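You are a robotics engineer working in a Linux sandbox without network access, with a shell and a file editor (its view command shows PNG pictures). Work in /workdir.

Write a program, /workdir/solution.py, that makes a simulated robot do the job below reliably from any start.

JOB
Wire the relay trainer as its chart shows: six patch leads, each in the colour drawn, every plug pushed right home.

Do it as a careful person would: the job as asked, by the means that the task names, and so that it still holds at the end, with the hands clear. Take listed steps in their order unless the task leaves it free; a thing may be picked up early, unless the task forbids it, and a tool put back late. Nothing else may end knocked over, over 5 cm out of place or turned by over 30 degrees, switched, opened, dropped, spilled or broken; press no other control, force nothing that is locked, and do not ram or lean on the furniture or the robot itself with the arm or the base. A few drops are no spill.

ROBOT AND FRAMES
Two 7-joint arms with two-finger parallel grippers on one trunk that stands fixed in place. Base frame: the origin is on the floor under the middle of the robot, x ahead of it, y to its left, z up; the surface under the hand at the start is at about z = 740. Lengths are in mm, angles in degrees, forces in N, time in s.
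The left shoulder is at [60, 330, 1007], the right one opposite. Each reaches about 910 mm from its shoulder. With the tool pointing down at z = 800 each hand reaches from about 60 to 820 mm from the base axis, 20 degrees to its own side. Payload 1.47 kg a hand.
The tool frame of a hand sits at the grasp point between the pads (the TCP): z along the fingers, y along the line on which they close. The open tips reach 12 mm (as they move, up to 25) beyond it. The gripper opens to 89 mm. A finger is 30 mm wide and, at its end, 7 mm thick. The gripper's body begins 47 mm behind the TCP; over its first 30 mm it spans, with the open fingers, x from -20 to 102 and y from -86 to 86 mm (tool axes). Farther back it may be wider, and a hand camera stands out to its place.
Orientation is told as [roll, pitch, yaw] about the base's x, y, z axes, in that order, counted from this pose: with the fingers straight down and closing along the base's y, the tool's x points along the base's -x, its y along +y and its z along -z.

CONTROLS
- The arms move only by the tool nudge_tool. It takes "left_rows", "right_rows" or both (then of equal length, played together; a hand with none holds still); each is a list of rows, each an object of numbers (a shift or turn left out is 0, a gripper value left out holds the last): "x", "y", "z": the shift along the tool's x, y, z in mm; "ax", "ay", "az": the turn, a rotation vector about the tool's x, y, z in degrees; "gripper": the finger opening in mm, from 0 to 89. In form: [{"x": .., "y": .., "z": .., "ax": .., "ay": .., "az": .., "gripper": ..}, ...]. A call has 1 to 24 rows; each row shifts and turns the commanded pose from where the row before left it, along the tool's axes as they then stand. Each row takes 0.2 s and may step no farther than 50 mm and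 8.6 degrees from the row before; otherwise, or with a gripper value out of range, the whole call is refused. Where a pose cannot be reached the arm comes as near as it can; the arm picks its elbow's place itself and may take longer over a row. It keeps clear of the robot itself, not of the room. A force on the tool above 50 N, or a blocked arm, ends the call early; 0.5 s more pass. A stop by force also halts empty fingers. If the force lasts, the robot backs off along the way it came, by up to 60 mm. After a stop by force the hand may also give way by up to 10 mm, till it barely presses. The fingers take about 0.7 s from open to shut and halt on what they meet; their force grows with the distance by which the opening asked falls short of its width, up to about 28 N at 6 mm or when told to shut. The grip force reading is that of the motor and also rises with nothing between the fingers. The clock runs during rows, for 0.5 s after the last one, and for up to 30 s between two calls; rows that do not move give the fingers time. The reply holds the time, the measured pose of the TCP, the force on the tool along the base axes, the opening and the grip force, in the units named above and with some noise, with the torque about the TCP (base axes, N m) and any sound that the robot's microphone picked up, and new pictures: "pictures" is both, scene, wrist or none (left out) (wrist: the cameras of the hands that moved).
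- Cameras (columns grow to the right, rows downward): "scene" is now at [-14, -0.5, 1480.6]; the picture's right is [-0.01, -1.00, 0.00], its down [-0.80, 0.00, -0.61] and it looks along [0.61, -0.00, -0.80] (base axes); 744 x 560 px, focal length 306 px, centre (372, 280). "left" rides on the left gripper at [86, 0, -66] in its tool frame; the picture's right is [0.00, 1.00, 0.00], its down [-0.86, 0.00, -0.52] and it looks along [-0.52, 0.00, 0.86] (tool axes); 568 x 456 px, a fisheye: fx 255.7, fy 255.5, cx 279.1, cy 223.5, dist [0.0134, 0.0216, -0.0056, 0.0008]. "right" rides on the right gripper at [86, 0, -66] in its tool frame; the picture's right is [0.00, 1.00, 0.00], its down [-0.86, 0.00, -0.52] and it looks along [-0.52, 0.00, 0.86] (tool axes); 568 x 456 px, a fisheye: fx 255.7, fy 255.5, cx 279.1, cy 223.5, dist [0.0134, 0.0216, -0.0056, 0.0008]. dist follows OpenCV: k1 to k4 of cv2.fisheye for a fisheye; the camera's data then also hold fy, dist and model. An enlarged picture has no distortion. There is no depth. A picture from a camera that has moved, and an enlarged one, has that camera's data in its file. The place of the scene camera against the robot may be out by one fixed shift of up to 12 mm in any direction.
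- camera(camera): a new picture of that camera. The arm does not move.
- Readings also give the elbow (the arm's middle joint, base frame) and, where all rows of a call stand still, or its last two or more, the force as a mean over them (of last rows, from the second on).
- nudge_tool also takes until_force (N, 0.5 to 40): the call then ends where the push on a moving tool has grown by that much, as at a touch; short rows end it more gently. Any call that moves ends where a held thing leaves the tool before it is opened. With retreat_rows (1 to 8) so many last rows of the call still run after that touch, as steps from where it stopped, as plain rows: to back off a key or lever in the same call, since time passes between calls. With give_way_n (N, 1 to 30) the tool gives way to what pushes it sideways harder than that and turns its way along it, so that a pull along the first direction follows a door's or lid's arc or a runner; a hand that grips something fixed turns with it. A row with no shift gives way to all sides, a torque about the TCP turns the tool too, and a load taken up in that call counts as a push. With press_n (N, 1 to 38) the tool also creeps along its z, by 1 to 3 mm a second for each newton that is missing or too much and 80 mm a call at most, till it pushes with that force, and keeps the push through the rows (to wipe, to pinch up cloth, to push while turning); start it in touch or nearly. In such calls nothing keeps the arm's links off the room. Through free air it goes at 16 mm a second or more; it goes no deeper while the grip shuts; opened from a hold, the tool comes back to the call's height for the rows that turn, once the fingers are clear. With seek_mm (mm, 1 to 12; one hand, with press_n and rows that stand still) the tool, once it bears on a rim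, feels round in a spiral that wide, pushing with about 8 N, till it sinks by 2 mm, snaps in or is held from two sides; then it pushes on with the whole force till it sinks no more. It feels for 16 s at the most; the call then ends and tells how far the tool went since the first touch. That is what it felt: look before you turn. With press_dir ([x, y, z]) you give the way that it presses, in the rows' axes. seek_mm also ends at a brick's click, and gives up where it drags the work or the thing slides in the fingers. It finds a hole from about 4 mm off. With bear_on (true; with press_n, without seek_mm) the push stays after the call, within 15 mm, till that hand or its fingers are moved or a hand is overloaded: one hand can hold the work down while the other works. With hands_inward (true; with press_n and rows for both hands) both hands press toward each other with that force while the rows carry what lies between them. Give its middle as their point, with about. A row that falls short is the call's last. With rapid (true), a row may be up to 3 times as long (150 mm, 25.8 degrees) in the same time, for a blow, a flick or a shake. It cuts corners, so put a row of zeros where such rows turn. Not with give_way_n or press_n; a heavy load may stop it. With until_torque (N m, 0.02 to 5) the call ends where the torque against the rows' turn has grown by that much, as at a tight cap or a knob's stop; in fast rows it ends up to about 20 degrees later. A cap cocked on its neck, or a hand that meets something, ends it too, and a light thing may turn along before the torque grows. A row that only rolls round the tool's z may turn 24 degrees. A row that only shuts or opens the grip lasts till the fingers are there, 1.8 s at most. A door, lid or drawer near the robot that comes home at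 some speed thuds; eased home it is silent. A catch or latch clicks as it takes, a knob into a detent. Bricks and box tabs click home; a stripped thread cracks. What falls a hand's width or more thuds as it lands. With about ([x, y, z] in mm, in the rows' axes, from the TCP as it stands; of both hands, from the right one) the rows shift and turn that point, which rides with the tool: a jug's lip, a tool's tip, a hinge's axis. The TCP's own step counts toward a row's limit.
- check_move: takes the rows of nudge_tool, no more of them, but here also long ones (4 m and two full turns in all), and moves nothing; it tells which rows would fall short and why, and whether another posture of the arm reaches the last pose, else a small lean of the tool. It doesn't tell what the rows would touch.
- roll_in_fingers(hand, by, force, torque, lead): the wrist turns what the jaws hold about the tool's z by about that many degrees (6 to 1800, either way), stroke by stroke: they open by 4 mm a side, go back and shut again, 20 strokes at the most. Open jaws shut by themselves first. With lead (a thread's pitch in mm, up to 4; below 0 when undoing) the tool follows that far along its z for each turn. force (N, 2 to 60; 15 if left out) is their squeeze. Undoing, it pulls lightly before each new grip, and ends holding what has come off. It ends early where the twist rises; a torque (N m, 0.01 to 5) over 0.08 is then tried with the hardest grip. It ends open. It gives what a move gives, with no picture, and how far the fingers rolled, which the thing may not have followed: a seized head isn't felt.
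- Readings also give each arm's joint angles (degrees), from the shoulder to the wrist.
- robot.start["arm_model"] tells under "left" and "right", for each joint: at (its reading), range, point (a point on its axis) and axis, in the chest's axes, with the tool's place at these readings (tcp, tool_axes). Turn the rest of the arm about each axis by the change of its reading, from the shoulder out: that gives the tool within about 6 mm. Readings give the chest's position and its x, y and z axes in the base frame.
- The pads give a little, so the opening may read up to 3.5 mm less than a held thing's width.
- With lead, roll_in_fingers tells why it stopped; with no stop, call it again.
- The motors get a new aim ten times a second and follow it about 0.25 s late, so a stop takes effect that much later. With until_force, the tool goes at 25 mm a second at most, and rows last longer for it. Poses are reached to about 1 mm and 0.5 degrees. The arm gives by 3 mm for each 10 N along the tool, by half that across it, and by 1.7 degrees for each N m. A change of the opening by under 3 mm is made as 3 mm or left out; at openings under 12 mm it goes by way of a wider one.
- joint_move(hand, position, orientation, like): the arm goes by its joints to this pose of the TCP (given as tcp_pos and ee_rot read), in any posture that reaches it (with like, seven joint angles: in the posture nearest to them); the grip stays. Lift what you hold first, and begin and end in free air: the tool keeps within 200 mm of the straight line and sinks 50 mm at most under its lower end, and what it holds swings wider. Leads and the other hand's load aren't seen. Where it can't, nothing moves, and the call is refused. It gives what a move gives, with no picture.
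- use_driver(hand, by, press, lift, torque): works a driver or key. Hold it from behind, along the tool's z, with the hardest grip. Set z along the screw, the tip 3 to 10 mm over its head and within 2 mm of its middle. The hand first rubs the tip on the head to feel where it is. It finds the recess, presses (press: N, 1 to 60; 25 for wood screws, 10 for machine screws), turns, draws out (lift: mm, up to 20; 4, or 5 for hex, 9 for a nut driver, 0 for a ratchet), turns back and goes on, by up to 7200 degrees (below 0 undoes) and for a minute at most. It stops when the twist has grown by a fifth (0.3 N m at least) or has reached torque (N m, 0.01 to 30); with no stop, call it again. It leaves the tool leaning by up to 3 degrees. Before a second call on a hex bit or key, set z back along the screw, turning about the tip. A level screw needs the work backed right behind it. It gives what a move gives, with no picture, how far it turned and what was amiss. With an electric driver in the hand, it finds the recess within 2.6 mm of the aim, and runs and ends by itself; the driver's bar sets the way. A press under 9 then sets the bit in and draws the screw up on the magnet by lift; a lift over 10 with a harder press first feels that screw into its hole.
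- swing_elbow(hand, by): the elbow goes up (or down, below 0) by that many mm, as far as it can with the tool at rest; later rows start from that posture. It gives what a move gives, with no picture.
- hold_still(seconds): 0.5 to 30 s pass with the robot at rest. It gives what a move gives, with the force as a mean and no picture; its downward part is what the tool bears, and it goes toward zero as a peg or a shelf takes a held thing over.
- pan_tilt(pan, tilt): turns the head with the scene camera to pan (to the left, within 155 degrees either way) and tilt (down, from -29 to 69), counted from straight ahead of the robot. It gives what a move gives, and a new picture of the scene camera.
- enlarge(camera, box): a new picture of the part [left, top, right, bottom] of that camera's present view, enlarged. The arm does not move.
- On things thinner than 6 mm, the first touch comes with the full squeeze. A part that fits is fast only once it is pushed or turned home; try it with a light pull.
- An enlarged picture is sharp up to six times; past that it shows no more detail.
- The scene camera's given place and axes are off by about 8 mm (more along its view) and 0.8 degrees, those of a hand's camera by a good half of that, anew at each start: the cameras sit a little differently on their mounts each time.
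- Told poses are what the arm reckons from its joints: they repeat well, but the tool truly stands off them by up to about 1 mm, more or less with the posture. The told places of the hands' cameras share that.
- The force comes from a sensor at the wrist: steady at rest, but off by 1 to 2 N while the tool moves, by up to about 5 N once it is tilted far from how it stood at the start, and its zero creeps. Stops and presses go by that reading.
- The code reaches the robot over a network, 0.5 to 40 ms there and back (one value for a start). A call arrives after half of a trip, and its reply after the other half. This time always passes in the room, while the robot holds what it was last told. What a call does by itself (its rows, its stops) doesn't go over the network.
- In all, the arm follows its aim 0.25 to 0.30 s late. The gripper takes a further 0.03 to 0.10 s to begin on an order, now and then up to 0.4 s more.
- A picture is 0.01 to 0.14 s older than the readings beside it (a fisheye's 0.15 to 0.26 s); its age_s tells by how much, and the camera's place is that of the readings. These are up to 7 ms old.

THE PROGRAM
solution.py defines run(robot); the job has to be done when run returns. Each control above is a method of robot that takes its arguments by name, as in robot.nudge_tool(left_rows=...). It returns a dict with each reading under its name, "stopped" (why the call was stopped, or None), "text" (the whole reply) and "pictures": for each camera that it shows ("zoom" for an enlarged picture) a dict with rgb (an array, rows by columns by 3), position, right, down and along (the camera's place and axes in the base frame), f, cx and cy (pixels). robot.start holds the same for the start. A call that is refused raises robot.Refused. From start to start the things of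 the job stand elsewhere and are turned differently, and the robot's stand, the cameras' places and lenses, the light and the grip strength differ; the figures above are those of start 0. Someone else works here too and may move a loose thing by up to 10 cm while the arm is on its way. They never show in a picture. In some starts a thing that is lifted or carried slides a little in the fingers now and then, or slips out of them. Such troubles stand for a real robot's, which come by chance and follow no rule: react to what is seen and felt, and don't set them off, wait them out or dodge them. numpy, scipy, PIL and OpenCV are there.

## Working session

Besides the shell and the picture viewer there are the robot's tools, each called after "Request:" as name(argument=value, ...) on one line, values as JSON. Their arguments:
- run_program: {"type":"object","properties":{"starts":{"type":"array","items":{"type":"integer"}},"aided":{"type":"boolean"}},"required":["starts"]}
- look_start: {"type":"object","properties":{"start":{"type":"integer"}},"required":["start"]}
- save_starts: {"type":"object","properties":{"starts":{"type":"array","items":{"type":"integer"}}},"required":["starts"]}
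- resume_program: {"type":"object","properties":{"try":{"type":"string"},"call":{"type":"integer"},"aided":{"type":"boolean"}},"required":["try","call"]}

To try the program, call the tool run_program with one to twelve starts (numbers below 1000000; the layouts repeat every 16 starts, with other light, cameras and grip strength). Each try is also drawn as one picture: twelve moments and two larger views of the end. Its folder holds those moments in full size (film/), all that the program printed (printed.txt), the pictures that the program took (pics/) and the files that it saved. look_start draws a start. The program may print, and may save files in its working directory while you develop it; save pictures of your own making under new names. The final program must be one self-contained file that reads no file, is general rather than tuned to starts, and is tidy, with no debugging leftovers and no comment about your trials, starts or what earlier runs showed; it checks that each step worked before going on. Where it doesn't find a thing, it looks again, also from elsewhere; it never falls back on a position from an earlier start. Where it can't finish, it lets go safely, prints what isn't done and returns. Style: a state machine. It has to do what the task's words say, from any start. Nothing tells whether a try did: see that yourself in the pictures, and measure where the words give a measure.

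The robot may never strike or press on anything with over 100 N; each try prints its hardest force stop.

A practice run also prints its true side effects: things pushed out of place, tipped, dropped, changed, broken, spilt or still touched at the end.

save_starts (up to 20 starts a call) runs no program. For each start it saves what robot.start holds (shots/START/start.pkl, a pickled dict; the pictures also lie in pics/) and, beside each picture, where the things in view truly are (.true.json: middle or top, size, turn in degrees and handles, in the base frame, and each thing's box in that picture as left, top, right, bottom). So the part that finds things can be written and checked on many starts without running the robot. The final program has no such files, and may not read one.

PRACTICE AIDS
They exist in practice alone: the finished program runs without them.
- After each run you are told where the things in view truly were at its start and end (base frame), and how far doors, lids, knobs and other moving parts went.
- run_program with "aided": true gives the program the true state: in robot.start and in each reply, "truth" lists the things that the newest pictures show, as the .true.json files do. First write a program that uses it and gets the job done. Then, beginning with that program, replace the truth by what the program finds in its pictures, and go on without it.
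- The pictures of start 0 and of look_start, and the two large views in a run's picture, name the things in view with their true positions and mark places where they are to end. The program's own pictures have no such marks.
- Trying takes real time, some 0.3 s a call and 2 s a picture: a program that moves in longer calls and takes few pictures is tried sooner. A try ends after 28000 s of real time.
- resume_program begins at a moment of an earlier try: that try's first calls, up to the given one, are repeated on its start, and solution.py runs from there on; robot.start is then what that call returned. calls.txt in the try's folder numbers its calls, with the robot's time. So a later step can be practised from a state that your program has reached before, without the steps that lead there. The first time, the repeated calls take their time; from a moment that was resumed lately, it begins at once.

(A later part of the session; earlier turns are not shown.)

```bash
cd /workdir; cat dev/src/7_job.py
```

```text
# ---------------------------------------------------------------- the job

class Stuck(Exception):
    """What is being tried keeps failing."""


class Job:
    """The state machine. Each state is a method that returns the next state, or None at the end."""
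    SETBACKS = 7  # so many are borne before a plug is put off,
    ROUNDS = 4    # and so often it is taken up

    def __init__(self, robot):
        self.robot = robot
        self.hands = [Hand(robot, "left"), Hand(robot, "right")]
        self.bench = Bench()
        self.scene_error, self.scene_gains = np.zeros(6), np.ones(3)
        self.panel_map = None
        self.wiring = []
        self.hand = None       # the hand at work,
        self.plug = None       # the plug that it works on,
        self.sockets = []      # the sockets that this may go into,
        self.socket = None     # and the one chosen
        self.pinch = None
        self.held = None       # the plug's rod in the tool's frame while it is held
        self.heading = None    # the azimuth to which the fingers point at the socket
        self.target = None     # the mouth of the socket's bore,
        self.covered = False   # and whether a cord lies there
        self.setbacks = 0
        self.fumbles = 0       # failed pinches since the plug was last laid anew

    def run(self):
        state = self.find_trainer
        while state:
            try:
                state = state()
            except Stuck as reason:
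                print(f"Stuck: {reason}.")
                state = self.put_off if self.plug and state != self.put_off else None
        self.finish()

    def setback(self, what):
        self.setbacks += 1
        if self.setbacks > self.SETBACKS:
            raise Stuck(what)

    # ---- moving about

    def go(self, hand, joints, gently=False):
        """Take the arm to a posture, clear of everything, and a held plug no farther from its mate
        than need be. False where there is no way."""
        held, anchor, leashes = self.held if hand is self.hand else None, None, (np.inf, np.inf)
        if held:
            mate = self.plug.mate
            anchor = mate.rod.at(TAIL)
            need = max(distance(pose.out(held.at(TAIL)), anchor) for pose in (hand.pose, hand.arm.pose(joints)))
            leashes = (max(SLACK_SPAN - self.pinch.overhang, need + 15),
                       max(CORD_SPAN - self.pinch.overhang, need + 5) if mate.socket else np.inf)
        for margin, leash in (14, leashes[0]), (14, leashes[1]), (6, leashes[1]):
            relief = self.bench.relief(margin, arcs=margin > 10, without=[self.plug] if held else [])
            allowed = self.bench.clearance(hand, relief, margin / 2, held, anchor, leash)
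            route = hand.arm.route(hand.joints, joints, allowed, stray=70 if held else 150)
            if route and held and self.pinch.overhang:
                return self.draw_cord(route)
            if route:
                return hand.ease(route) if gently else hand.travel(route)
        return False

    def draw_cord(self, route):
        """Go this way with a pinched cord, but let go of it rather than drag anything."""
        if not self.hand.ease(route, until_force=6):
            self.let_go()
            raise Stuck(f"a {self.plug.colour} cord is caught")
        return True

    def let_go(self, lower=200):
        """Lower what is held until it touches, open the fingers and lift them clear."""
        if self.holding():
            self.hand.shift(-lower * UP, step=3, until_force=3)
        self.held = None
        self.hand.grip(26, wait=1)
        self.hand.shift(70 * UP)

    def go_to(self, hand, *poses, gently=False):
        """Take the tool to the most convenient of these poses that is in free air."""
        joints, index = hand.arm.postures(poses, hand.joints)
        if not len(joints):
            return False
        free = self.bench.clearance(hand, self.bench.relief(10, arcs=True), 5)(joints)
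        costs = hand.arm.strain(joints) + trip(hand.joints, joints) + index / 16
        return any(self.go(hand, posture, gently) for posture in joints[free][np.argsort(costs[free])[:6]])

    def park(self, hand):
        pose = Frame(np.array([380.0, hand.sign * 600, 1000]), tool_axes(0, 0))
        for _ in range(4):
            if hand.parked or self.go_to(hand, pose):
                hand.parked = True
                return
            hand.shift(60 * UP, until_force=10)
        raise Stuck(f"the {hand.side} arm cannot get out of the way")

    def take_turn(self, hand):
        for other in self.hands:
            if other is not hand:
                self.park(other)
        self.hand = hand

    def hands_for(self, point):
        """Both hands, the one on the point's side first."""
        y = point[1] - self.bench.panel.origin[1] / 2
        return sorted(self.hands, key=lambda hand: -hand.sign * y - 120 * (hand is self.hand))

    def go_over(self, point, aside):
        """Bring a hand's camera over a point and so far aside, or failing that nearer to the robot.
        False where neither hand gets there."""
        for back, hand in itertools.product((0, 90, 180), self.hands_for(point)):
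            poses = self.bench.lookouts(point, aside - back * unit(point * [1, 1, 0]))
            if len(hand.arm.postures(poses, hand.joints)[0]):
                self.take_turn(hand)
                if self.go_to(hand, *poses):
                    return True
        return False

    # ---- looking

    def scene(self, points=None):
        """A picture of the scene camera, enlarged round the points if there are any."""
        picture = self.robot.camera(camera="scene")["pictures"]["scene"]
        view = View(picture, np.eye(3), self.scene_error, self.scene_gains)
        return view if points is None else self.scene_zoom(view, points)

    def scene_zoom(self, view, points):
        picture = self.robot.enlarge(camera="scene", box=view.box_round(points, least=62))["pictures"]["zoom"]
        return View(picture, np.eye(3), self.scene_error, self.scene_gains)

    def track_panel(self, view):
        """Update the trainer's place from a view; gives how far it has moved, or None if unseen."""
        old = self.bench.panel
        new = self.panel_map.locate(view, old, 8)
        if new is None:
            new = self.panel_map.locate(view, old, 125)
            new = new and self.panel_map.locate(view, new, 8)
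        if new is None:
            return None
        self.bench.panel = new
        for plug in self.bench.plugs:
            if plug.socket:
                plug.rod = self.bench.seated(plug.socket)
        corners = [SOCKETS["+1"], SOCKETS["X2"]]
        return distance(new.out(corners), old.out(corners)).max()

    def update_plugs(self, rods):
        """Match rods that were seen to the loose plugs of the present colour. False where none
        was taken for the present plug."""
        plugs = self.bench.loose(self.plug.colour)
        options = list(rods) + [None] * len(plugs)

        def cost(plug, rod):
            return 300 ** 2 if rod is None else distance(plug.rod.middle, rod.middle) ** 2
        order = min(itertools.permutations(options, len(plugs)), key=lambda order: sum(map(cost, plugs, order)))
        for plug, rod in zip(plugs, order):
            if rod is not None and (plug is self.plug or plug.disturbed or cost(plug, rod) < 130 ** 2):
                plug.rod, plug.disturbed = rod, False
        return order[plugs.index(self.plug)] is not None

    def sees_plug(self, place):
        """Look with the hand's camera, and note where the trainer and the plugs round the place are."""
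        view = self.hand.look()
        self.track_panel(view)
        return self.update_plugs(self.bench.sight_plugs(view, self.plug.colour, place, (260, 260)))

    # ---- states: getting to know the bench

    def find_trainer(self):
        for hand in self.hands:
            self.park(hand)
        planes = [Frame(np.array([620, 0, NOMINAL_TABLE - TABLE_LEVEL]), turn(UP * yaw))
                  for yaw in range(-44, 45, 2)]
        for pan, tilt in (None, None), (0, 45), (20, 45), (-20, 45), (0, 32), (0, 58):
            if pan is not None:
                self.robot.pan_tilt(pan=pan, tilt=tilt)
            view = self.scene()
            score, panel = find_socket_field(view, planes, (250, 400))
            chart_score, chart = find_socket_field(view, list(chart_planes()), (90, 300))
            if min(score, chart_score) > 0.5:
                self.bench.panel, self.bench.chart = panel, chart
                return self.calibrate
        raise Stuck("the trainer and its chart are not to be seen")

    def calibrate(self):
        """Find each hand camera's error, and the panel's exact place, from views of the sockets."""
        bench, sightings = self.bench, []
        for hand in self.hands[::-1]:
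            self.take_turn(hand)
            views = []
            for (x, y, z), camera_side, pitch in CALIBRATION_POSES:
                pose = Frame(bench.panel.out([x, hand.sign * y, z]), tool_axes(hand.sign * camera_side, pitch))
                if self.go_to(hand, pose):
                    views.append(hand.look())
            error, panel, good = fit_panel(views, bench.panel, hand.error, move_panel=True)
            if len(good) < 3:
                self.setback("the sockets cannot be made out")
                return self.find_trainer
            hand.error, hand.gains, bench.panel = error, colour_gains(good), panel
            sightings += good
        bench.panel.origin[2] = np.mean([panel.origin[2] for _, panel in sightings])
        self.panel_map = PanelMap(sightings)
        return self.read_chart

    def read_chart(self):
        bench = self.bench
        self.park(self.hand)
        view = self.scene()
        close = self.scene_zoom(view, bench.block(TRAINER_BLOCKS[0]))
        error, _, good = fit_panel([close], bench.panel, self.scene_error, move_panel=False)
        if good:
            self.scene_error, self.scene_gains = error, colour_gains(good)
        _, rough = find_socket_field(view.corrected(self.scene_error), list(chart_planes()), (90, 300))
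        close = self.scene_zoom(view, rough.out(grid([-130, 40], [-205, 205])))
        _, bench.chart = find_socket_field(close, [
            Frame(rough.origin + [x, 0, 0], turn(UP * yaw) @ rough.axes)
            for x in range(-20, 21, 10) for yaw in range(-6, 7, 2)], (30, 30))
        flat = flatten_chart(close, bench.chart)
        self.wiring = flat and read_wiring(*flat)
        if not self.wiring:
            self.setback("the chart cannot be read")
            self.robot.pan_tilt(pan=float(azimuth_of(rough.origin)) + 5 * (self.setbacks % 3 - 1), tilt=42)
            return self.read_chart
        return self.find_leads

    def scene_plugs(self):
        """All loose plugs that the scene camera shows, by colour, and a view of the whole table."""
        bench, view = self.bench, self.scene()
        found = {colour: [] for colour in COLOURS}
        middle = bench.panel.out([-30, 0, TABLE_LEVEL])
        for side in (1, -1):
            centre, reach = middle + [0, side * 240, 0], (310, 290)
            close = self.scene_zoom(view, centre + grid([-reach[0], reach[0]], [-reach[1], reach[1]]) * 0.85)
            for colour, rods in found.items():
                found[colour] = distinct(rods + bench.sight_plugs(close, colour, centre, reach))
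        return found, view

    def find_leads(self):
        bench = self.bench
        found, view = self.scene_plugs()
        points, usable = bench.table_grid(view, bench.panel.origin, (420, 720))
        bench.plugs = []
        for colour, rods in found.items():
            wanted = sum(link[0] == colour for link in self.wiring)
            if len(rods) < 2 * wanted:
                self.setback(f"not all {colour} plugs are to be seen")
                self.robot.pan_tilt(pan=8 * (self.setbacks % 3 - 1), tilt=44 + 6 * (self.setbacks % 2))
                return self.find_leads
            costs = cord_distances(view, points, usable, colour, rods)
            order = min(itertools.permutations(range(len(rods)), 2 * wanted),
                        key=lambda order: costs[order[::2], order[1::2]].sum())
            for a, b in zip(order[::2], order[1::2]):
                first, second = Plug(colour, rods[a]), Plug(colour, rods[b])
                first.mate, second.mate = second, first
                bench.plugs += [first, second]
        return self.choose

    # ---- states: getting hold of a plug

    def open_tasks(self):
        """The plugs that may be next, as (rank, plug, sockets that it may go into). A lead is finished
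        before the next is begun. The back row comes first, since the hand reaches over the front row,
        and the middle of each row, since cords come to lie there."""
        bench, filled = self.bench, self.bench.filled()
        tasks = [((0,), plug.mate, [other]) for _, *ends in self.wiring for end, other in (ends, ends[::-1])
                 for plug in bench.plugs if plug.socket == end and other not in filled]
        for colour in COLOURS:
            links = [ends for own, *ends in self.wiring if own == colour and set(ends).isdisjoint(filled)]
            leads = [plug for plug in bench.loose(colour)
                     if not plug.mate.socket and tuple(plug.rod.middle) < tuple(plug.mate.rod.middle)]
            order = min(itertools.permutations(leads, len(links)), key=lambda order: sum(
                distance(plug.rod.middle, bench.floor_of(end)) ** 2 for plug, ends in zip(order, links) for end in ends))
            for lead, ends in zip(order, links):
                rank = (1, -sum(SOCKETS[end][0] for end in ends), min(abs(SOCKETS[end][1]) for end in ends))
                tasks += [((*rank, bench.crossed(plug)), plug, ends) for plug in (lead, lead.mate)]
        return [task for task in tasks if task[1].put_off < self.ROUNDS]

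    def choose(self):
        tasks = self.open_tasks()
        self.plug, self.setbacks, self.fumbles = None, 0, 0
        if not tasks or self.not_home() or any("pop" in hand.sounds for hand in self.hands):
            return self.inspect
        _, self.plug, self.sockets = min(tasks, key=lambda task: (task[1].put_off - bool(task[1].mate.socket), task[0]))
        self.socket = self.sockets[0]
        return self.find_plug if self.plug.disturbed else self.reach_plug

    def find_plug(self):
        """Look down on where the plug was, from outside the trainer at first and then from elsewhere."""
        place = self.plug.rod.middle
        outwards = azimuth_of(place - self.bench.panel.origin)
        aside = direction(outwards + 100 * self.setbacks) * min(30 + 15 * self.setbacks, 100)
        if self.go_over(place, aside) and self.sees_plug(place):
            return self.reach_plug
        self.setback(f"a {self.plug.colour} plug is not to be found")
        return self.search_plug

    def search_plug(self):
        """Look over the whole table with the scene camera, and then all round the trainer with the hands'."""
< truncated lines 304-371 >
...race_cord(views, plug.colour, plug.rod)

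        def ways(hand):
            options = []
            for at in range(5, len(path) - 2, 3):
                if seen[at - 2:at + 3].min() >= 3 and (not options or at < 18):
                    stretch = Rod.around(path[at - 1:at + 2].mean(0), unit(path[at - 2] - path[at + 2]))
                    for cost, pinch, joints in bench.pinches(hand, plug, stretch, CORD_STYLES):
                        pinch.overhang = distance(path[1:at + 1], path[:at]).sum() + TAIL - BODY_MIDDLE
                        options.append((cost - 10 + at / 4 - pinch.depth / 2, pinch, joints))
            return sorted(options, key=lambda option: option[0])

        if self.hover_over(ways):
            ready = self.pinch.ready
            if (self.hand.glide(ready.shifted(25 * UP), ready, step=18, opening=self.pinch.style.opening)
                    and self.pick_up(self.pinch)):
                return self.lay_aside
            self.hand.glide(self.pinch.hover)
        return self.find_plug

    def pick_up(self, pinch):
        """From the ready pose, feel down to the pinch, close and lift. False where nothing is held."""
        hand, self.pinch = self.hand, pinch
        self.plug.disturbed = self.plug.mate.disturbed = True
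        hand.glide(pinch.pose.shifted(-17 * pinch.inwards))
        hand.glide(pinch.pose.shifted(3 * pinch.inwards), step=3, until_force=3)
        short = (pinch.pose.origin - hand.pose.origin) @ pinch.inwards
        if short < 2.5:
            hand.grip(0, wait=2)
            if self.holding():
                self.held = Rod(pinch.held.tip + short * pinch.inwards @ pinch.pose.axes, pinch.held.axis)
                hand.shift(70 * UP, step=14)
                if self.holding():
                    return True
            self.held = None
            hand.grip(pinch.style.opening)
        return False

    def holding(self):
        least, most = (1.2, 7.5) if self.pinch.overhang else (10.5, 14.5)
        return least < self.hand.opening < most

    def lost_plug(self):
        """The plug has slipped out: open the fingers and look for it below."""
        hand, plug = self.hand, self.plug
        plug.rod = Rod.around(np.r_[hand.pose.origin[:2], self.bench.table + BODY_RADIUS], direction(0))
        if not plug.mate.socket and hand.pose.origin[2] > self.bench.table + HANG_HEIGHT / 2:
            plug.mate.rod = plug.rod
        self.held = None
        hand.grip(24, wait=1)
        hand.shift(40 * UP, until_force=10)
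        self.setback(f"a {plug.colour} plug keeps slipping away")
        return self.find_plug

    def set_down(self):
        """Put what is held on an open place, and let go. False where none can be reached."""
        bench, hand, plug, overhang = self.bench, self.hand, self.plug, self.pinch.overhang
        free = bench.relief(8, arcs=True, without=[plug])
        for rod in bench.resting_places(plug, plug.mate.socket or self.socket, self.held.out(hand.pose))[:150]:
            pose = lying_pose(self.held, Rod(rod.at(overhang), rod.axis))
            if (free.gap(pose.out(hand_points(30))).min() > 6 and free.gap(pose.out(finger_points(30))).min() > -3
                    and self.go_to(hand, pose.shifted(75 * UP))):
                break
        else:
            return False
        if self.holding():
            hand.glide(pose.shifted(14 * UP), step=16)
        plug.rod = rod
        self.let_go(lower=25)
        return True

    def lay_aside(self):
        """Put the plug where it can be taken in the way that plugging in needs."""
        if not self.set_down():
            raise Stuck(f"there is no room to take a {self.plug.colour} plug anew")
        self.fumbles = 0
        self.setback(f"a {self.plug.colour} plug cannot be taken well")
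        return self.find_plug

    def put_off(self):
        """Let go of the plug that makes trouble, and turn to the others."""
        if self.held and not self.set_down():
            self.let_go()
        self.plug.put_off += 1
        self.plug.disturbed = True
        return self.choose

    # ---- states: plugging in

    def hoist(self):
        """Lift the lead until it hangs free, and take it round to the open table in front of the trainer.
        Its other end lands there on the way to the socket, and is not dragged against the trainer."""
        bench, hand, plug = self.bench, self.hand, self.plug
        options = [(cost + more, socket, heading, landing) for socket, last in (self.sockets, self.sockets[::-1])
                   for cost, heading, _ in bench.approaches(hand, plug, self.held, socket)[:12]
                   for more, landing in bench.landings(hand, plug, socket, heading, last)]
        if not options:
            self.socket = min(self.sockets, key=lambda socket: distance(plug.rod.middle, bench.floor_of(socket)))
            return self.lay_aside
        _, self.socket, heading, landing = min(options, key=lambda option: option[0])
        facing = heading + 35 * np.sign(landing.axis @ direction(heading + 90))
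        for places in bench.hoist_way(plug.rod.at(TAIL), landing.tip):
            sides = [facing] if distance(places[0], landing.tip) < 1 else facing + np.array([0, -40, 40, -80, 80])
            self.go_to(hand, *bench.hanging_poses(places, sides), gently=True)
            if not self.holding():
                return self.lost_plug
        hand.glide(hand.pose.shifted(-40 * UP), hand.pose.shifted(-110 * UP - 50 * landing.axis), step=16)
        plug.mate.rod = landing
        return self.carry

    def carry(self):
        """Take the plug to where it hangs near its socket, with the socket in view."""
        bench, hand, plug = self.bench, self.hand, self.plug
        floor, mate = bench.floor_of(self.socket), plug.mate.rod.middle
        allowed = bench.clearance(hand, bench.relief(8, arcs=True, without=[plug]), 2, self.held)
        for _, self.heading, joints in bench.approaches(hand, plug, self.held, self.socket, trailing=mate)[:12]:
            across = direction(self.heading + 90)
            across *= np.sign(across @ (mate - floor))
            poses = [plumb_pose(self.held, self.heading, floor + 42 * across - 30 * direction(self.heading) + rise * UP)
                     for rise in range(35, 110, 12)]
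            postures, reached = hand.arm.solve(np.array([pose.origin for pose in poses]), poses[0].axes,
                                               [joints] * len(poses), rounds=10)
            postures = postures[reached & allowed(postures)]
            arrived = len(postures) and self.go(hand, postures[0])
            if not self.holding():
                return self.lost_plug
            if arrived:
                return self.aim
        return self.lay_aside

    def aim(self):
        """See where the socket is and how the plug sits in the fingers."""
        bench, hand = self.bench, self.hand
        view = hand.look()
        moved = self.track_panel(view)
        close = hand.zoom(self.held.out(hand.pose).rings([(-8, 16), (TAIL + 8, 16)]))
        held, share = measure_held_plug(close, self.plug.colour, hand.pose, self.held)
        if share < 0.5:
            self.setback("the plug cannot be made out between the fingers")
            return self.lay_aside
        turned, self.held = held.axis @ self.held.axis < 0.995, held
        if turned or moved is not None and moved > 10:
            self.setback("the plug or the trainer does not keep its place")
            return self.carry
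        self.target, self.covered = bench.floor_of(self.socket) + hand.bias, bench.cord_at(view, self.socket)
        return self.start_plug

    def depth(self):
        """How far the held plug's tip is below the mouth of the bore."""
        return self.target[2] - self.held.out(self.hand.pose).tip[2]

    def plumb_over(self, along, across, rise):
        offset = along * direction(self.heading) + across * direction(self.heading + 90) + rise * UP
        return plumb_pose(self.held, self.heading, self.target + offset)

    def start_plug(self):
        """Touch the panel with the pin to learn its height, then feel for the bore and lower the pin
        into it, far enough for the plug to stand."""
        hand = self.hand
        hand.glide(self.plumb_over(-15, 0, max(-self.depth(), 10)), self.plumb_over(-15, 0, 8), step=12)
        hand.shift(-17 * UP, step=2, until_force=3)
        miss = self.depth() + PANEL_LEVEL - COLLAR_FLOOR
        if abs(miss) < 7.5:
            now = self.held.out(hand.pose)
            sight = now.tip - hand.pose.out(HAND_CAMERA)
            self.held = Rod(now.tip + sight * miss / sight[2], now.axis).into(hand.pose)
            if self.covered:
                self.clear_socket()
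            for along, across in PECKS:
                if not self.holding():
                    break
                hand.glide(hand.pose.shifted((self.depth() + 3.5) * UP), self.plumb_over(along, across, 3.5), step=10)
                hand.shift(-11 * UP, step=2, until_force=3)
                if self.depth() > 0.9 and self.sinks():
                    hand.bias += 0.6 * (self.held.out(hand.pose).tip - self.target) * [1, 1, 0]
                    return self.seat_plug
        if not self.holding():
            return self.lost_plug
        hand.shift(35 * UP, step=12)
        self.setback(f"the bore of socket {self.socket} cannot be found")
        return self.carry

    def clear_socket(self):
        """Push a cord off the socket: circle with the pin from the middle outwards, just over the collar."""
        hand, relief = self.hand, self.bench.relief(2, without=[self.plug])
        outline = np.concatenate([finger_points(13), hand_points(13)])
        centre, circle = self.plumb_over(0, 0, 1.8), []
        for azimuth in range(0, 391, 30):
            poses = [centre.shifted(radius * direction(azimuth)) for radius in (17, 13, 9)]
            circle += [pose for pose in poses if relief.gap(pose.out(outline)).min() > 0][:1]
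        hand.glide(hand.pose.shifted(9 * UP), centre.shifted(7 * UP), step=10)
        hand.glide(centre, *circle, centre, step=5, until_force=4)

    def sinks(self):
        """Press the held plug in, as far as the pinch bears it. False where the pin is not in the bore."""
        self.hand.press(9, rows=7)
        if 3.5 < self.depth() < 9.5:
            self.hand.press(15, rows=7)
        if 3.5 < self.depth() < 8.5:
            self.hand.rock(15)
        return self.depth() > 6 and self.holding()

    def seat_plug(self):
        """Let go, close the fingers on the sleeve above the plug's shoulder, and push it home."""
        hand, plug = self.hand, self.plug
        plug.socket, plug.rod = self.socket, self.bench.seated(self.socket)
        tip = self.held.out(hand.pose).tip if self.held else plug.rod.tip
        self.held = None
        for rise in 7, 10.5, 3.5:
            pose = plumb_pose(PUSHING_HOLD, self.heading, tip + rise * UP)
            hand.grip(24, wait=1)
            hand.glide(pose, step=12)
            hand.glide(pose)
            hand.grip(0, wait=1)
            if 4.5 < hand.opening < 10:
                plug.home = self.push_home()
                break
        hand.grip(24, wait=2)
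        hand.glide(*way_out(hand.pose), step=15)
        return self.choose

    def push_home(self):
        """Push harder by steps, rock the plug if it sticks, and ease off so that the arm does not spring
        down as the fingers open. False where it neither snaps in nor is home already."""
        hand, heard = self.hand, len(self.hand.sounds)
        hand.press(12, 22, 30, 38)
        if "snap" not in hand.sounds[heard:]:
            hand.rock(24)
            hand.press(30, 38)
        proud = (PUSHING_HOLD.out(hand.pose).tip - self.plug.rod.tip)[2]
        hand.press(16, 2)
        return "snap" in hand.sounds[heard:] or -4 < proud < 2.2

    # ---- states: checking

    def not_home(self):
        return [plug for plug in self.bench.plugs if plug.socket and not plug.home and plug.put_off < self.ROUNDS]

    def inspect(self):
        """Look at all plugs in their sockets. One that is out is done anew, one that is proud pushed again."""
        bench = self.bench
        for hand in self.hands:
            self.park(hand)
            hand.sounds = ""
        view = self.scene(bench.block(TRAINER_BLOCKS[0]) + 20 * UP)
        moved = self.track_panel(view)
        if moved is None or moved > 15:
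            self.setback("the wired trainer cannot be made out")
            self.robot.pan_tilt(pan=float(azimuth_of(bench.panel.origin)), tilt=44 + 6 * (self.setbacks % 2))
            return self.inspect
        seen = {plug: measure_standing_plug(view, plug.colour, plug.rod) for plug in bench.plugs if plug.socket}
        usual = np.median([rise for rise, _ in seen.values() if np.isfinite(rise)] or [0])
        for plug, (rise, there) in seen.items():
            if not there:
                plug.rod = Rod.around(np.r_[plug.rod.tip[:2], bench.table + BODY_RADIUS], direction(0))
                plug.socket, plug.home, plug.disturbed = None, False, True
                plug.put_off += 1
            elif rise > usual + 1.4:
                plug.home = False
        if self.not_home():
            self.plug = self.not_home()[0]
            return self.return_to_plug
        return self.choose if self.open_tasks() else None

    def return_to_plug(self):
        """Bring the open fingers round the sleeve of a plug that stands in its socket."""
        plug, self.socket = self.plug, self.plug.socket
        plug.put_off += 1

        def way_in():
            pose = plumb_pose(PUSHING_HOLD, self.heading, plug.rod.tip + 2 * UP)
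            return way_out(pose)[::-1]

        options = [(cost, hand, heading) for hand in self.hands
                   for cost, heading, _ in self.bench.approaches(hand, plug, PUSHING_HOLD, plug.socket)[:6]]
        for _, hand, self.heading in sorted(options, key=lambda option: option[0]):
            self.take_turn(hand)
            if self.go_to(hand, way_in()[0]):
                self.track_panel(hand.look())
                if hand.glide(*way_in(), step=10, opening=24, until_force=8):
                    return self.seat_plug
                hand.glide(*way_out(hand.pose), step=15)
                break
        return self.choose

    # ---- the end

    def finish(self):
        for hand in self.hands:
            try:
                self.park(hand)
            except Stuck as reason:
                print(f"Not done: {reason}.")
        done = {plug.socket for plug in self.bench.plugs if plug.home}
        if not self.wiring:
            print("Not done: no lead is plugged in.")
        for colour, *ends in self.wiring or []:
            if not done.issuperset(ends):
                print(f"Not done: the {colour} lead from {ends[0]} to {ends[1]}.")


def run(robot):
    Job(robot).run()
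```

```bash
cd /workdir; sed -n 300,375p dev/src/7_job.py; cat dev/src/5_hand.py
```

```text
        return self.search_plug

    def search_plug(self):
        """Look over the whole table with the scene camera, and then all round the trainer with the hands'."""
        for hand in self.hands:
            self.park(hand)
        found, _ = self.scene_plugs()
        if self.setbacks % 2 and self.update_plugs(found[self.plug.colour]):
            return self.find_plug
        places = self.bench.panel.out(lattice((-200, 0, 190), (-260, 0, 260), [TABLE_LEVEL]))
        for place in sorted(places, key=lambda place: distance(place, self.plug.rod.middle)):
            if self.go_over(place, 40 * direction(70 * self.setbacks)) and self.sees_plug(place):
                return self.reach_plug
        return self.find_plug

    def hover_over(self, ways):
        """Bring a hand over the best pinch that it can get to, with a view to the socket.
        `ways` lists the pinches for a hand."""
        options = []
        for hand in self.hands:
            onwards = min([20] + [way[0] for socket in self.sockets
                                  for way in self.bench.approaches(hand, self.plug, USUAL_HOLD, socket)[:1]])
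            options += [(cost + onwards, hand, pinch, joints) for cost, pinch, joints in ways(hand)[:8]]
        for _, hand, pinch, joints in sorted(options, key=lambda option: option[0]):
            self.take_turn(hand)
            if self.go(hand, joints):
                self.pinch = pinch
                return True
        return False

    def reach_plug(self):
        """Bring a hand over the plug, and see from there that it lies where it was thought to."""
        plug, expected = self.plug, self.plug.rod
        if self.fumbles >= 3 or not self.hover_over(lambda hand: self.bench.pinches(hand, plug, expected, STYLES)):
            return self.pinch_cord
        self.sees_plug(expected.middle)
        if distance(plug.rod.middle, expected.middle) > 12 or plug.rod.axis @ unit(expected.axis * [1, 1, 0]) < 0.94:
            self.setback(f"a {plug.colour} plug does not lie still")
            return self.reach_plug
        return self.pinch_plug

    def pinch_plug(self):
        """Measure the plug from close by and pick it up."""
        hand, plug, style = self.hand, self.plug, self.pinch.style
        far, relief, again = hand.last_look[0], self.bench.relief(1.5, without=[plug]), self.find_plug
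        ready = make_pinch(plug.rod, style, relief).ready
        if hand.glide(ready.shifted(25 * UP), ready, step=18, opening=style.opening):
            close = hand.zoom(plug.rod.rings([(-15, 25), (TAIL + 15, 25)]))
            rod, share = measure_lying_plug(far, close, plug.colour, plug.rod)
            if share > 0.5:
                plug.rod, pinch = rod, make_pinch(rod, style, relief)
                if not pinch.deep_enough:
                    again = self.reach_plug
                elif self.pick_up(pinch):
                    return self.lay_aside if not style.fit_to_plug_in else self.carry if plug.mate.socket else self.hoist
        hand.glide(self.pinch.hover)
        self.fumbles += 1
        self.setback(f"a {plug.colour} plug cannot be picked up")
        return again

    def pinch_cord(self):
        """Where the fingers cannot get at the plug, take its cord, as seen from several sides."""
        bench, plug, views = self.bench, self.plug, []
        outwards = azimuth_of(plug.rod.middle - bench.panel.origin)
        for bearing in -60, 0, 60, 180:
            if self.go_over(plug.rod.at(90), 80 * direction(outwards + bearing + 25 * self.setbacks)):
                views.append(self.hand.look())
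        self.fumbles = 0
        self.setback(f"a {plug.colour} plug cannot be got at")
        if len(views) < 3:
            return self.find_plug
        path, seen = trace_cord(views, plug.colour, plug.rod)

        def ways(hand):
            options = []
            for at in range(5, len(path) - 2, 3):

# ---------------------------------------------------------------- one hand of the robot

class Hand:
    """Moves, readings and pictures of one hand."""

    def __init__(self, robot, side):
        self.robot, self.side = robot, side
        self.arm = Arm(robot.start, side)
        self.sign = self.arm.sign
        self.reply = robot.start
        self.error, self.gains = np.zeros(6), np.ones(3)
        self.parked = False
        self.last_look = None
        self.bias = np.zeros(3)  # where the bores were felt, against where they were seen
        self.sounds = ""

    def move(self, control, **arguments):
        """Call a control that moves this hand; False where it was stopped."""
        self.parked = False
        self.reply = control(**arguments)
        self.sounds += "".join(line for line in self.reply["text"].split("\n") if line.startswith("heard"))
        return not self.reply["stopped"]

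    def reading(self, name):
        return np.array(self.reply[f"{self.side}_{name}"], float)

    @property
    def pose(self):
        turned = Rotation.from_euler("xyz", self.reading("ee_rot"), degrees=True).as_matrix()
        return Frame(self.reading("tcp_pos"), turned @ TOOL_DOWN)

    @property
    def joints(self):
        return self.reading("joint angles")

    @property
    def opening(self):
        return float(self.reading("gripper_width"))

    def nudge(self, rows, **options):
        return all(self.move(self.robot.nudge_tool, **{f"{self.side}_rows": rows[first:first + 24]}, **options)
                   for first in range(0, len(rows), 24))

    def glide(self, *targets, step=25.0, opening=None, **options):
        """Move the tool in straight lines through these poses; False where it was stopped."""
        rows, pose = [], self.pose
        for target in targets:
            shift, spin = target.origin - pose.origin, turn_of(pose.axes.T @ target.axes)
            count = int(np.ceil(max(np.linalg.norm(shift) / step, np.linalg.norm(spin) / 6, 1)))
            for done in range(count):
                values = np.r_[shift @ pose.axes @ turn(spin * done / count), spin] / count
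                rows.append(dict(zip(("x", "y", "z", "ax", "ay", "az"), map(float, values))))
            pose = target
        if opening is not None:
            rows[0]["gripper"] = float(opening)
        return self.nudge(rows, **options)

    def shift(self, by, **options):
        return self.glide(self.pose.shifted(by), **options)

    def grip(self, opening, wait=0):
        self.nudge([{"gripper": float(opening)}] + [{}] * wait)

    def press(self, *forces, rows=6):
        """Push straight down with these forces in turn, giving way sideways."""
        for force in forces:
            self.nudge([{}] * rows, press_n=force, press_dir=(-UP @ self.pose.axes).tolist(), give_way_n=1)

    def rock(self, force):
        """Push straight down with this force while circling a little."""
        axes = self.pose.axes
        steps = np.diff([np.zeros(3), *(1.5 * direction(90 * row) for row in range(9)), np.zeros(3)], axis=0) @ axes
        self.nudge([dict(zip("xyz", map(float, step))) for step in steps],
                   press_n=force, press_dir=(-UP @ axes).tolist())

    def ease(self, route, **options):
        """Go through these postures by rows that start and end gently. False where it was stopped."""
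        postures = np.array([self.joints, *route])
        stages = len(route) * (1 - np.cos(np.linspace(0, np.pi, 22)[1:])) / 2
        joints = [np.interp(stages, range(len(postures)), angles) for angles in postures.T]
        return self.glide(*map(self.arm.pose, np.transpose(joints)), step=45, **options)

    def travel(self, route):
        """Go through these postures by the joints, or by rows where that is refused. False where it
        was stopped."""
        for joints in route:
            pose = self.arm.pose(joints)
            angles = Rotation.from_matrix(pose.axes @ TOOL_DOWN).as_euler("xyz", degrees=True)
            try:
                free = self.move(self.robot.joint_move, hand=self.side, position=pose.origin.tolist(),
                                 orientation=angles.tolist(), like=joints.tolist())
            except self.robot.Refused:
                free = self.glide(*map(self.arm.pose, np.linspace(self.joints, joints, 9)[1:]))
            if not free or distance(self.pose.origin, pose.origin) > 20:
                return False
        return True

    def settle(self):
        self.move(self.robot.hold_still, seconds=0.5)

    def look(self):
        self.settle()
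        picture = self.robot.camera(camera=self.side)["pictures"][self.side]
        view = View(picture, self.pose.axes, self.error, self.gains)
        self.last_look = (view, self.pose)
        return view

    def zoom(self, points):
        """An enlarged picture that holds these points."""
        self.settle()
        view, pose = self.last_look
        box = view.box_round(pose.out(self.pose.into(points)))
        picture = self.robot.enlarge(camera=self.side, box=box)["pictures"]["zoom"]
        return View(picture, self.pose.axes, self.error, self.gains)
```

```bash
cd /workdir; cat dev/src/0_head.py; cat dev/src/6_plan.py | head -180
```

```text
"""Wire the relay trainer as its chart shows.

The job is a state machine (class Job). It finds the trainer, reads the chart and then, plug by
plug, finds, picks, carries, starts and seats, checking each step before it goes on.
Lengths are in mm, angles in degrees, forces in N.
"""
import itertools
from dataclasses import dataclass
from functools import cached_property

import cv2
import numpy as np
from scipy.optimize import least_squares
from scipy.sparse import coo_matrix
from scipy.sparse.csgraph import dijkstra
from scipy.spatial.transform import Rotation

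# The trainer, in its own frame: origin amid the panel at the height of the socket collars,
# x towards its back, y to its left.
SOCKETS = {
    "+1": (-8.9, 150.7), "+2": (-8.9, 105.7), "S3": (-8.9, 45.6), "A1": (-8.9, -11.4),
    "11": (-8.9, -55.2), "X1": (-8.9, -151.3),
    "-1": (-70.9, 150.7), "-2": (-70.9, 105.7), "S4": (-70.9, 45.6), "A2": (-70.9, -11.4),
    "12": (-70.9, -55.2), "14": (-70.9, -99.3), "X2": (-70.9, -151.3),
}
SOCKETS = {name: np.array([x, y, 0.0]) for name, (x, y) in SOCKETS.items()}
COLLAR_RADIUS = 9.3
PANEL_LEVEL = -1.3
PANEL_COLOUR = np.array([1.0, 1.0, 1.1])
COLLAR_FLOOR = -0.8
TABLE_LEVEL = -46.3
TRAINER_BLOCKS = [  # x from, x to, y from, y to, top
    (-110, 110, -180, 180, PANEL_LEVEL),
    (43, 104, 90, 174, 33),      # supply
    (58, 92, 29, 63, 22),        # button
    (58, 94, -94, -16, 66),      # relay
    (58, 92, -168, -134, 22),    # lamp
]
NOMINAL_TABLE = 740.0
NEAREST_PLACE = 370.0  # no plug is laid down nearer to the robot
CHART_SCALE = 1.08
CHART_TILT = 22.0
SYMBOL_RADIUS = 12.5
LEAD_COUNT = 6

# A plug, by the distance from the tip of its pin.
PIN_END, BODY_MIDDLE, SHOULDER, TAIL = 16.0, 31.5, 47.5, 59.0
PINCHED_AT = 38.0
BODY_RADIUS = 6.5
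PROFILE = np.array([  # distance, radius
    (-0.01, 0), (0, 1.2), (1.5, 2), (16.2, 2), (16.21, 5.45), (18.5, 6.5), (45.1, 6.5), (48.1, 4.1),
    (48.11, 3.3), (59, 2.85), (59.01, 1.75), (75, 1.75), (75.01, 0)])
PART_ENDS = [16.205, 48.105, 59.005]       # between pin, body, sleeve and cord
PART_COLOURED = np.array([0, 1, 0, 1, 0])  # these four, and the background
CORD_SPAN = 310.0   # how far apart the two tails of a lead may be held,
SLACK_SPAN = 245.0  # and how far before one drags the other
HANG_HEIGHT = 445.0  # of the tool over the table, for a lead to hang free,
HANG_AHEAD = 50.0    # and how far to the camera's side it then hangs
COLOURS = ("red", "yellow", "blue")

# In the tool's frame: the camera, and the place on the fingers' lower edge that pushes a plug home.
HAND_CAMERA = np.array([86.0, 0, -66])
FINGER_EDGE = np.array([-15.0, 0, 16])
# For the left hand, over the panel: the tool's place, the camera's side and the pitch.
CALIBRATION_POSES = [((-50, 110, 135), -90, 0), ((-130, 120, 140), 0, 0), ((-130, 0, 150), 0, 0),
                     ((-20, 60, 130), 180, 0), ((-70, 20, 95), -25, 65), ((-110, 130, 95), -15, 65)]
# Where the pin feels for a bore: along the fingers and across them.
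PECKS = [(0, 0), (-2.6, 0), (2.6, 0), (-1.3, 2.3), (1.3, -2.3), (1.3, 2.3), (-1.3, -2.3), (-5, 0), (5, 0)]

UP = np.array([0.0, 0.0, 1.0])
TOOL_DOWN = np.diag([-1.0, 1.0, -1.0])


# ---------------------------------------------------------------- geometry

def unit(v):
    return v / np.maximum(np.linalg.norm(v, axis=-1, keepdims=True), 1e-9)


def distance(a, b):
    return np.linalg.norm(np.subtract(a, b), axis=-1)


def turn(rotvec):
    return Rotation.from_rotvec(rotvec, degrees=True).as_matrix()


def turn_of(matrix):
    return Rotation.from_matrix(matrix).as_rotvec(degrees=True)


def direction(azimuth, elevation=0.0):
    a, e = np.radians(azimuth), np.radians(elevation)
    return np.array([np.cos(a) * np.cos(e), np.sin(a) * np.cos(e), np.sin(e)])


def azimuth_of(v):
    return np.degrees(np.arctan2(v[1], v[0]))


def elevation_of(v):
    return np.degrees(np.arctan2(v[2], np.hypot(v[0], v[1])))


def tool_axes(camera_side, pitch):
    """Tool axes with the camera on that side (an azimuth) and the fingers raised towards it by
    `pitch` from straight down; below 0 the hand leans over the camera's side."""
    return turn(UP * (camera_side - 180)) @ TOOL_DOWN @ turn([0, pitch, 0])


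def lattice(*ticks):
    """All combinations of these values, one to a row."""
    return np.stack(np.meshgrid(*ticks, indexing="ij"), -1).reshape(-1, len(ticks))


def grid(xs, ys):
    """Points (x, y, 0) with x along the rows and y along the columns."""
    x, y = np.meshgrid(xs, ys, indexing="ij")
    return np.stack([x, y, np.zeros_like(x)], -1).astype(float)


@dataclass
class Frame:
    origin: np.ndarray
    axes: np.ndarray

    def out(self, points):
        return np.asarray(points, float) @ self.axes.T + self.origin

    def into(self, points):
        return (np.asarray(points, float) - self.origin) @ self.axes

    def shifted(self, by):
        return Frame(self.origin + by, self.axes)

    @property
    def yaw(self):
        return azimuth_of(self.axes[:, 1]) - 90


@dataclass
class Rod:
    """Where a plug is: the tip of its pin and the way that the pin points."""
    tip: np.ndarray
    axis: np.ndarray

    @staticmethod
    def around(middle, axis):
        return Rod(middle + BODY_MIDDLE * axis, axis)

    def at(self, along):
        return self.tip - np.multiply.outer(along, self.axis)

    @property
    def middle(self):
        return self.at(BODY_MIDDLE)

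    def flipped(self):
        return Rod.around(self.middle, -self.axis)

    def out(self, frame):
        return Rod(frame.out(self.tip), frame.axes @ self.axis)

    def into(self, frame):
        return Rod(frame.into(self.tip), self.axis @ frame.axes)

    def rings(self, profile, count=24):
        """Points on circles round the axis, given as (distance from the tip, radius)."""
        side = unit(np.cross(self.axis, np.eye(3)[np.argmin(np.abs(self.axis))]))
        angles = np.linspace(0, 2 * np.pi, count, endpoint=False)[:, None]
        circle = np.cos(angles) * side + np.sin(angles) * np.cross(self.axis, side)
        return np.concatenate([self.at(along) + radius * circle for along, radius in profile])


# ---------------------------------------------------------------- the bench, and plans on it

@dataclass(eq=False)
class Plug:
    colour: str
    rod: Rod
    mate: "Plug" = None
    socket: str = None
    home: bool = False
    disturbed: bool = False  # it may have moved since it was last seen
    put_off: int = 0


@dataclass(frozen=True)
class Style:
    """A way to pinch a lying plug with a corner of the pads. The hand leans over its camera's side,
    which is the cord's unless flipped, rolls round the plug and is skewed against it."""
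    lean: float
    roll: float = 0
    skew: float = 0
    flip: bool = False

    @property
    def fit_to_plug_in(self):
        return not self.flip and 18 <= self.lean <= 28 and abs(self.roll) <= 6 and abs(self.skew) <= 30

    @property
    def opening(self):
        return 22 + 0.45 * abs(self.skew)

    @property
    def sweep(self):
        """The fingers' outline as they close."""
        return np.concatenate([finger_points(opening) for opening in np.linspace(13, self.opening, 3)])

    @property
    def cost(self):
        if self.fit_to_plug_in:
            return abs(self.lean - 20) / 6 + abs(self.roll) / 3 + abs(self.skew) / 12
        return 14 + abs(self.lean) / 20 + abs(self.roll) / 4 + abs(self.skew) / 15


STYLES = [Style(*values) for values in itertools.chain(
    itertools.product((20, 26), (0, -6, 6), (0, -15, 15, -30, 30)),
    itertools.product((0, -12, 12, -24, 32, -36), (0, -8, 8, -15, 15), (0, -20, 20, -40, 40), (False, True)))]
CORD_STYLES = [Style(*values) for values in itertools.product((0, 12, -15, -30), (0, -15, 15, -30, 30),
                                                              (0, -30, 30), (False, True))]
# In the tool's frame: a plug that is pinched by its body, and one whose shoulder the fingers bear on.
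USUAL_HOLD = Rod(np.array([-31.5, 0, 35]), direction(180, 20))
PUSHING_HOLD = Rod(FINGER_EDGE + SHOULDER * USUAL_HOLD.axis, USUAL_HOLD.axis)


@dataclass
class Pinch:
    """A style applied to a plug: the tool's pose, the way in, and how the plug will be held.
    Applied to a cord, the real plug lies `overhang` ahead of the held one."""
    style: Style
    pose: Frame
    inwards: np.ndarray
    depth: float
    held: Rod
    overhang: float = 0.0

    @property
    def deep_enough(self):
        return self.depth > (4.2 if self.style.fit_to_plug_in else 1.5)

    @property
    def ready(self):
        return self.pose.shifted(-19 * self.inwards)

    @property
    def hover(self):
        return self.ready.shifted(65 * UP)


def make_pinch(rod, style, relief):
    ahead = -rod.axis if style.flip else rod.axis
    above = unit(UP - ahead * ahead[2])
    upright = (turn(above * style.skew) @ turn(ahead * style.roll)
               @ np.c_[-ahead, np.cross(above, ahead), -above])
    axes, inwards = upright @ turn([0, -style.lean, 0]), upright[:, 2]
    side, slope = (1 if style.lean >= 0 else -1), np.tan(np.radians(max(abs(style.lean), 1)))
    overlap = min(15, BODY_RADIUS * (1 / slope - slope) / 2)
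    pivot = rod.middle - side * (14.5 - overlap) * ahead
    corner = pivot + side * overlap * upright[:, 0] + BODY_RADIUS * inwards
    pose = Frame(corner - axes @ [15 * side, 0, 25], axes)
    blocked = max(0, -relief.gap(pose.out(style.sweep)).min()) / max(-inwards[2], 0.3)
    pose = pose.shifted(-blocked * inwards)
    turned = turn(above * style.skew)
    aligned = Rod(pivot + turned @ (rod.tip - pivot), turned @ rod.axis)
    return Pinch(style, pose, inwards, BODY_RADIUS - blocked, aligned.into(pose))


def plumb_pose(held, heading, tip):
    """The tool's pose, pointing to that azimuth, at which the held plug hangs plumb with its tip there."""
    axes = tool_axes(heading, 70)
    axes = Rotation.align_vectors([-UP], [axes @ held.axis])[0].as_matrix() @ axes
    return Frame(tip - axes @ held.tip, axes)


def way_out(pose):
    """Poses by which open fingers leave a standing plug: backwards, from under its cord."""
    lifted = pose.shifted(10 * UP)
    back = lifted.shifted(-90 * pose.axes[:, 2])
    return [lifted, back, back.shifted(40 * UP)]


def lying_pose(held, rod):
    """The tool's pose at which the held plug lies about as the rod does, with the fingers no lower."""
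    lean = np.clip(np.degrees(np.arctan(held.axis[2] / -held.axis[0])), -40, 28)
    axes = tool_axes(0, -lean)
    axes = turn(UP * (azimuth_of(rod.axis) - azimuth_of(axes @ held.axis))) @ axes
    pose = Frame(rod.middle - axes @ held.middle, axes)
    lowest = pose.out(np.concatenate([finger_points(13), held.rings(PROFILE[1:10])]))[:, 2].min()
    return pose.shifted((rod.middle[2] - BODY_RADIUS - lowest) * UP)


def under_the_hand(heading, way):
    """A cost for a cord that leaves a socket this way while the fingers point to that azimuth."""
    return max(45 - abs((azimuth_of(way) - heading) % 360 - 180), 0) / 12


class Bench:
    """What is known of the things on the table."""

    def __init__(self):
        self.panel = None
        self.chart = None
        self.plugs = []

    @property
    def table(self):
        return NOMINAL_TABLE if self.panel is None else self.panel.origin[2] + TABLE_LEVEL

    def floor_of(self, socket):
        return self.panel.out(SOCKETS[socket] + COLLAR_FLOOR * UP)

    def seated(self, socket):
        return Rod(self.floor_of(socket) - PIN_END * UP, -UP)

    def filled(self):
        return [plug.socket for plug in self.plugs if plug.socket]

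    def loose(self, colour=None):
        return [plug for plug in self.plugs if not plug.socket and colour in (None, plug.colour)]

    def other_leads(self, plug):
        """Points along the other loose plugs and the cords behind them."""
        return np.reshape([other.rod.at(np.arange(0.0, 230, 5)) for other in self.loose()
                           if other not in (plug, plug.mate)], (-1, 3))

    def crossed(self, plug):
        """Whether another lead lies across the cord behind the plug, and would be lifted with it."""
        return np.any(distance(plug.rod.at(np.arange(TAIL, 190, 5))[:, None], self.other_leads(plug)) < 15)

    def block(self, block):
        return self.panel.out(box_points(block[0:2], block[2:4], (PANEL_LEVEL, block[4]), 20))

    def chart_slices(self):
        """The chart's stand as upright blocks, each with its top."""
        for low, high in itertools.pairwise(range(-200, 121, 20)):
            face = self.chart.out([[low, -200, 0], [low, 200, 0]])
            yield (np.concatenate([face, face + 200 * direction(self.chart.yaw)]),
                   self.chart.out([high, 0, 0])[2])

    def relief(self, margin, arcs=False, without=()):
        """Heights of things widened by the margin, and with `arcs` of the cords over the sockets."""
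        relief = Relief(self.table)
        if self.panel is not None:
            for block in TRAINER_BLOCKS:
                relief.add(self.block(block), self.panel.origin[2] + block[4], margin)
        if self.chart is not None:
            for points, top in self.chart_slices():
                relief.add(points, top, margin + 12)
        for plug in self.plugs:
            if plug in without:
                continue
            if plug.socket:
```

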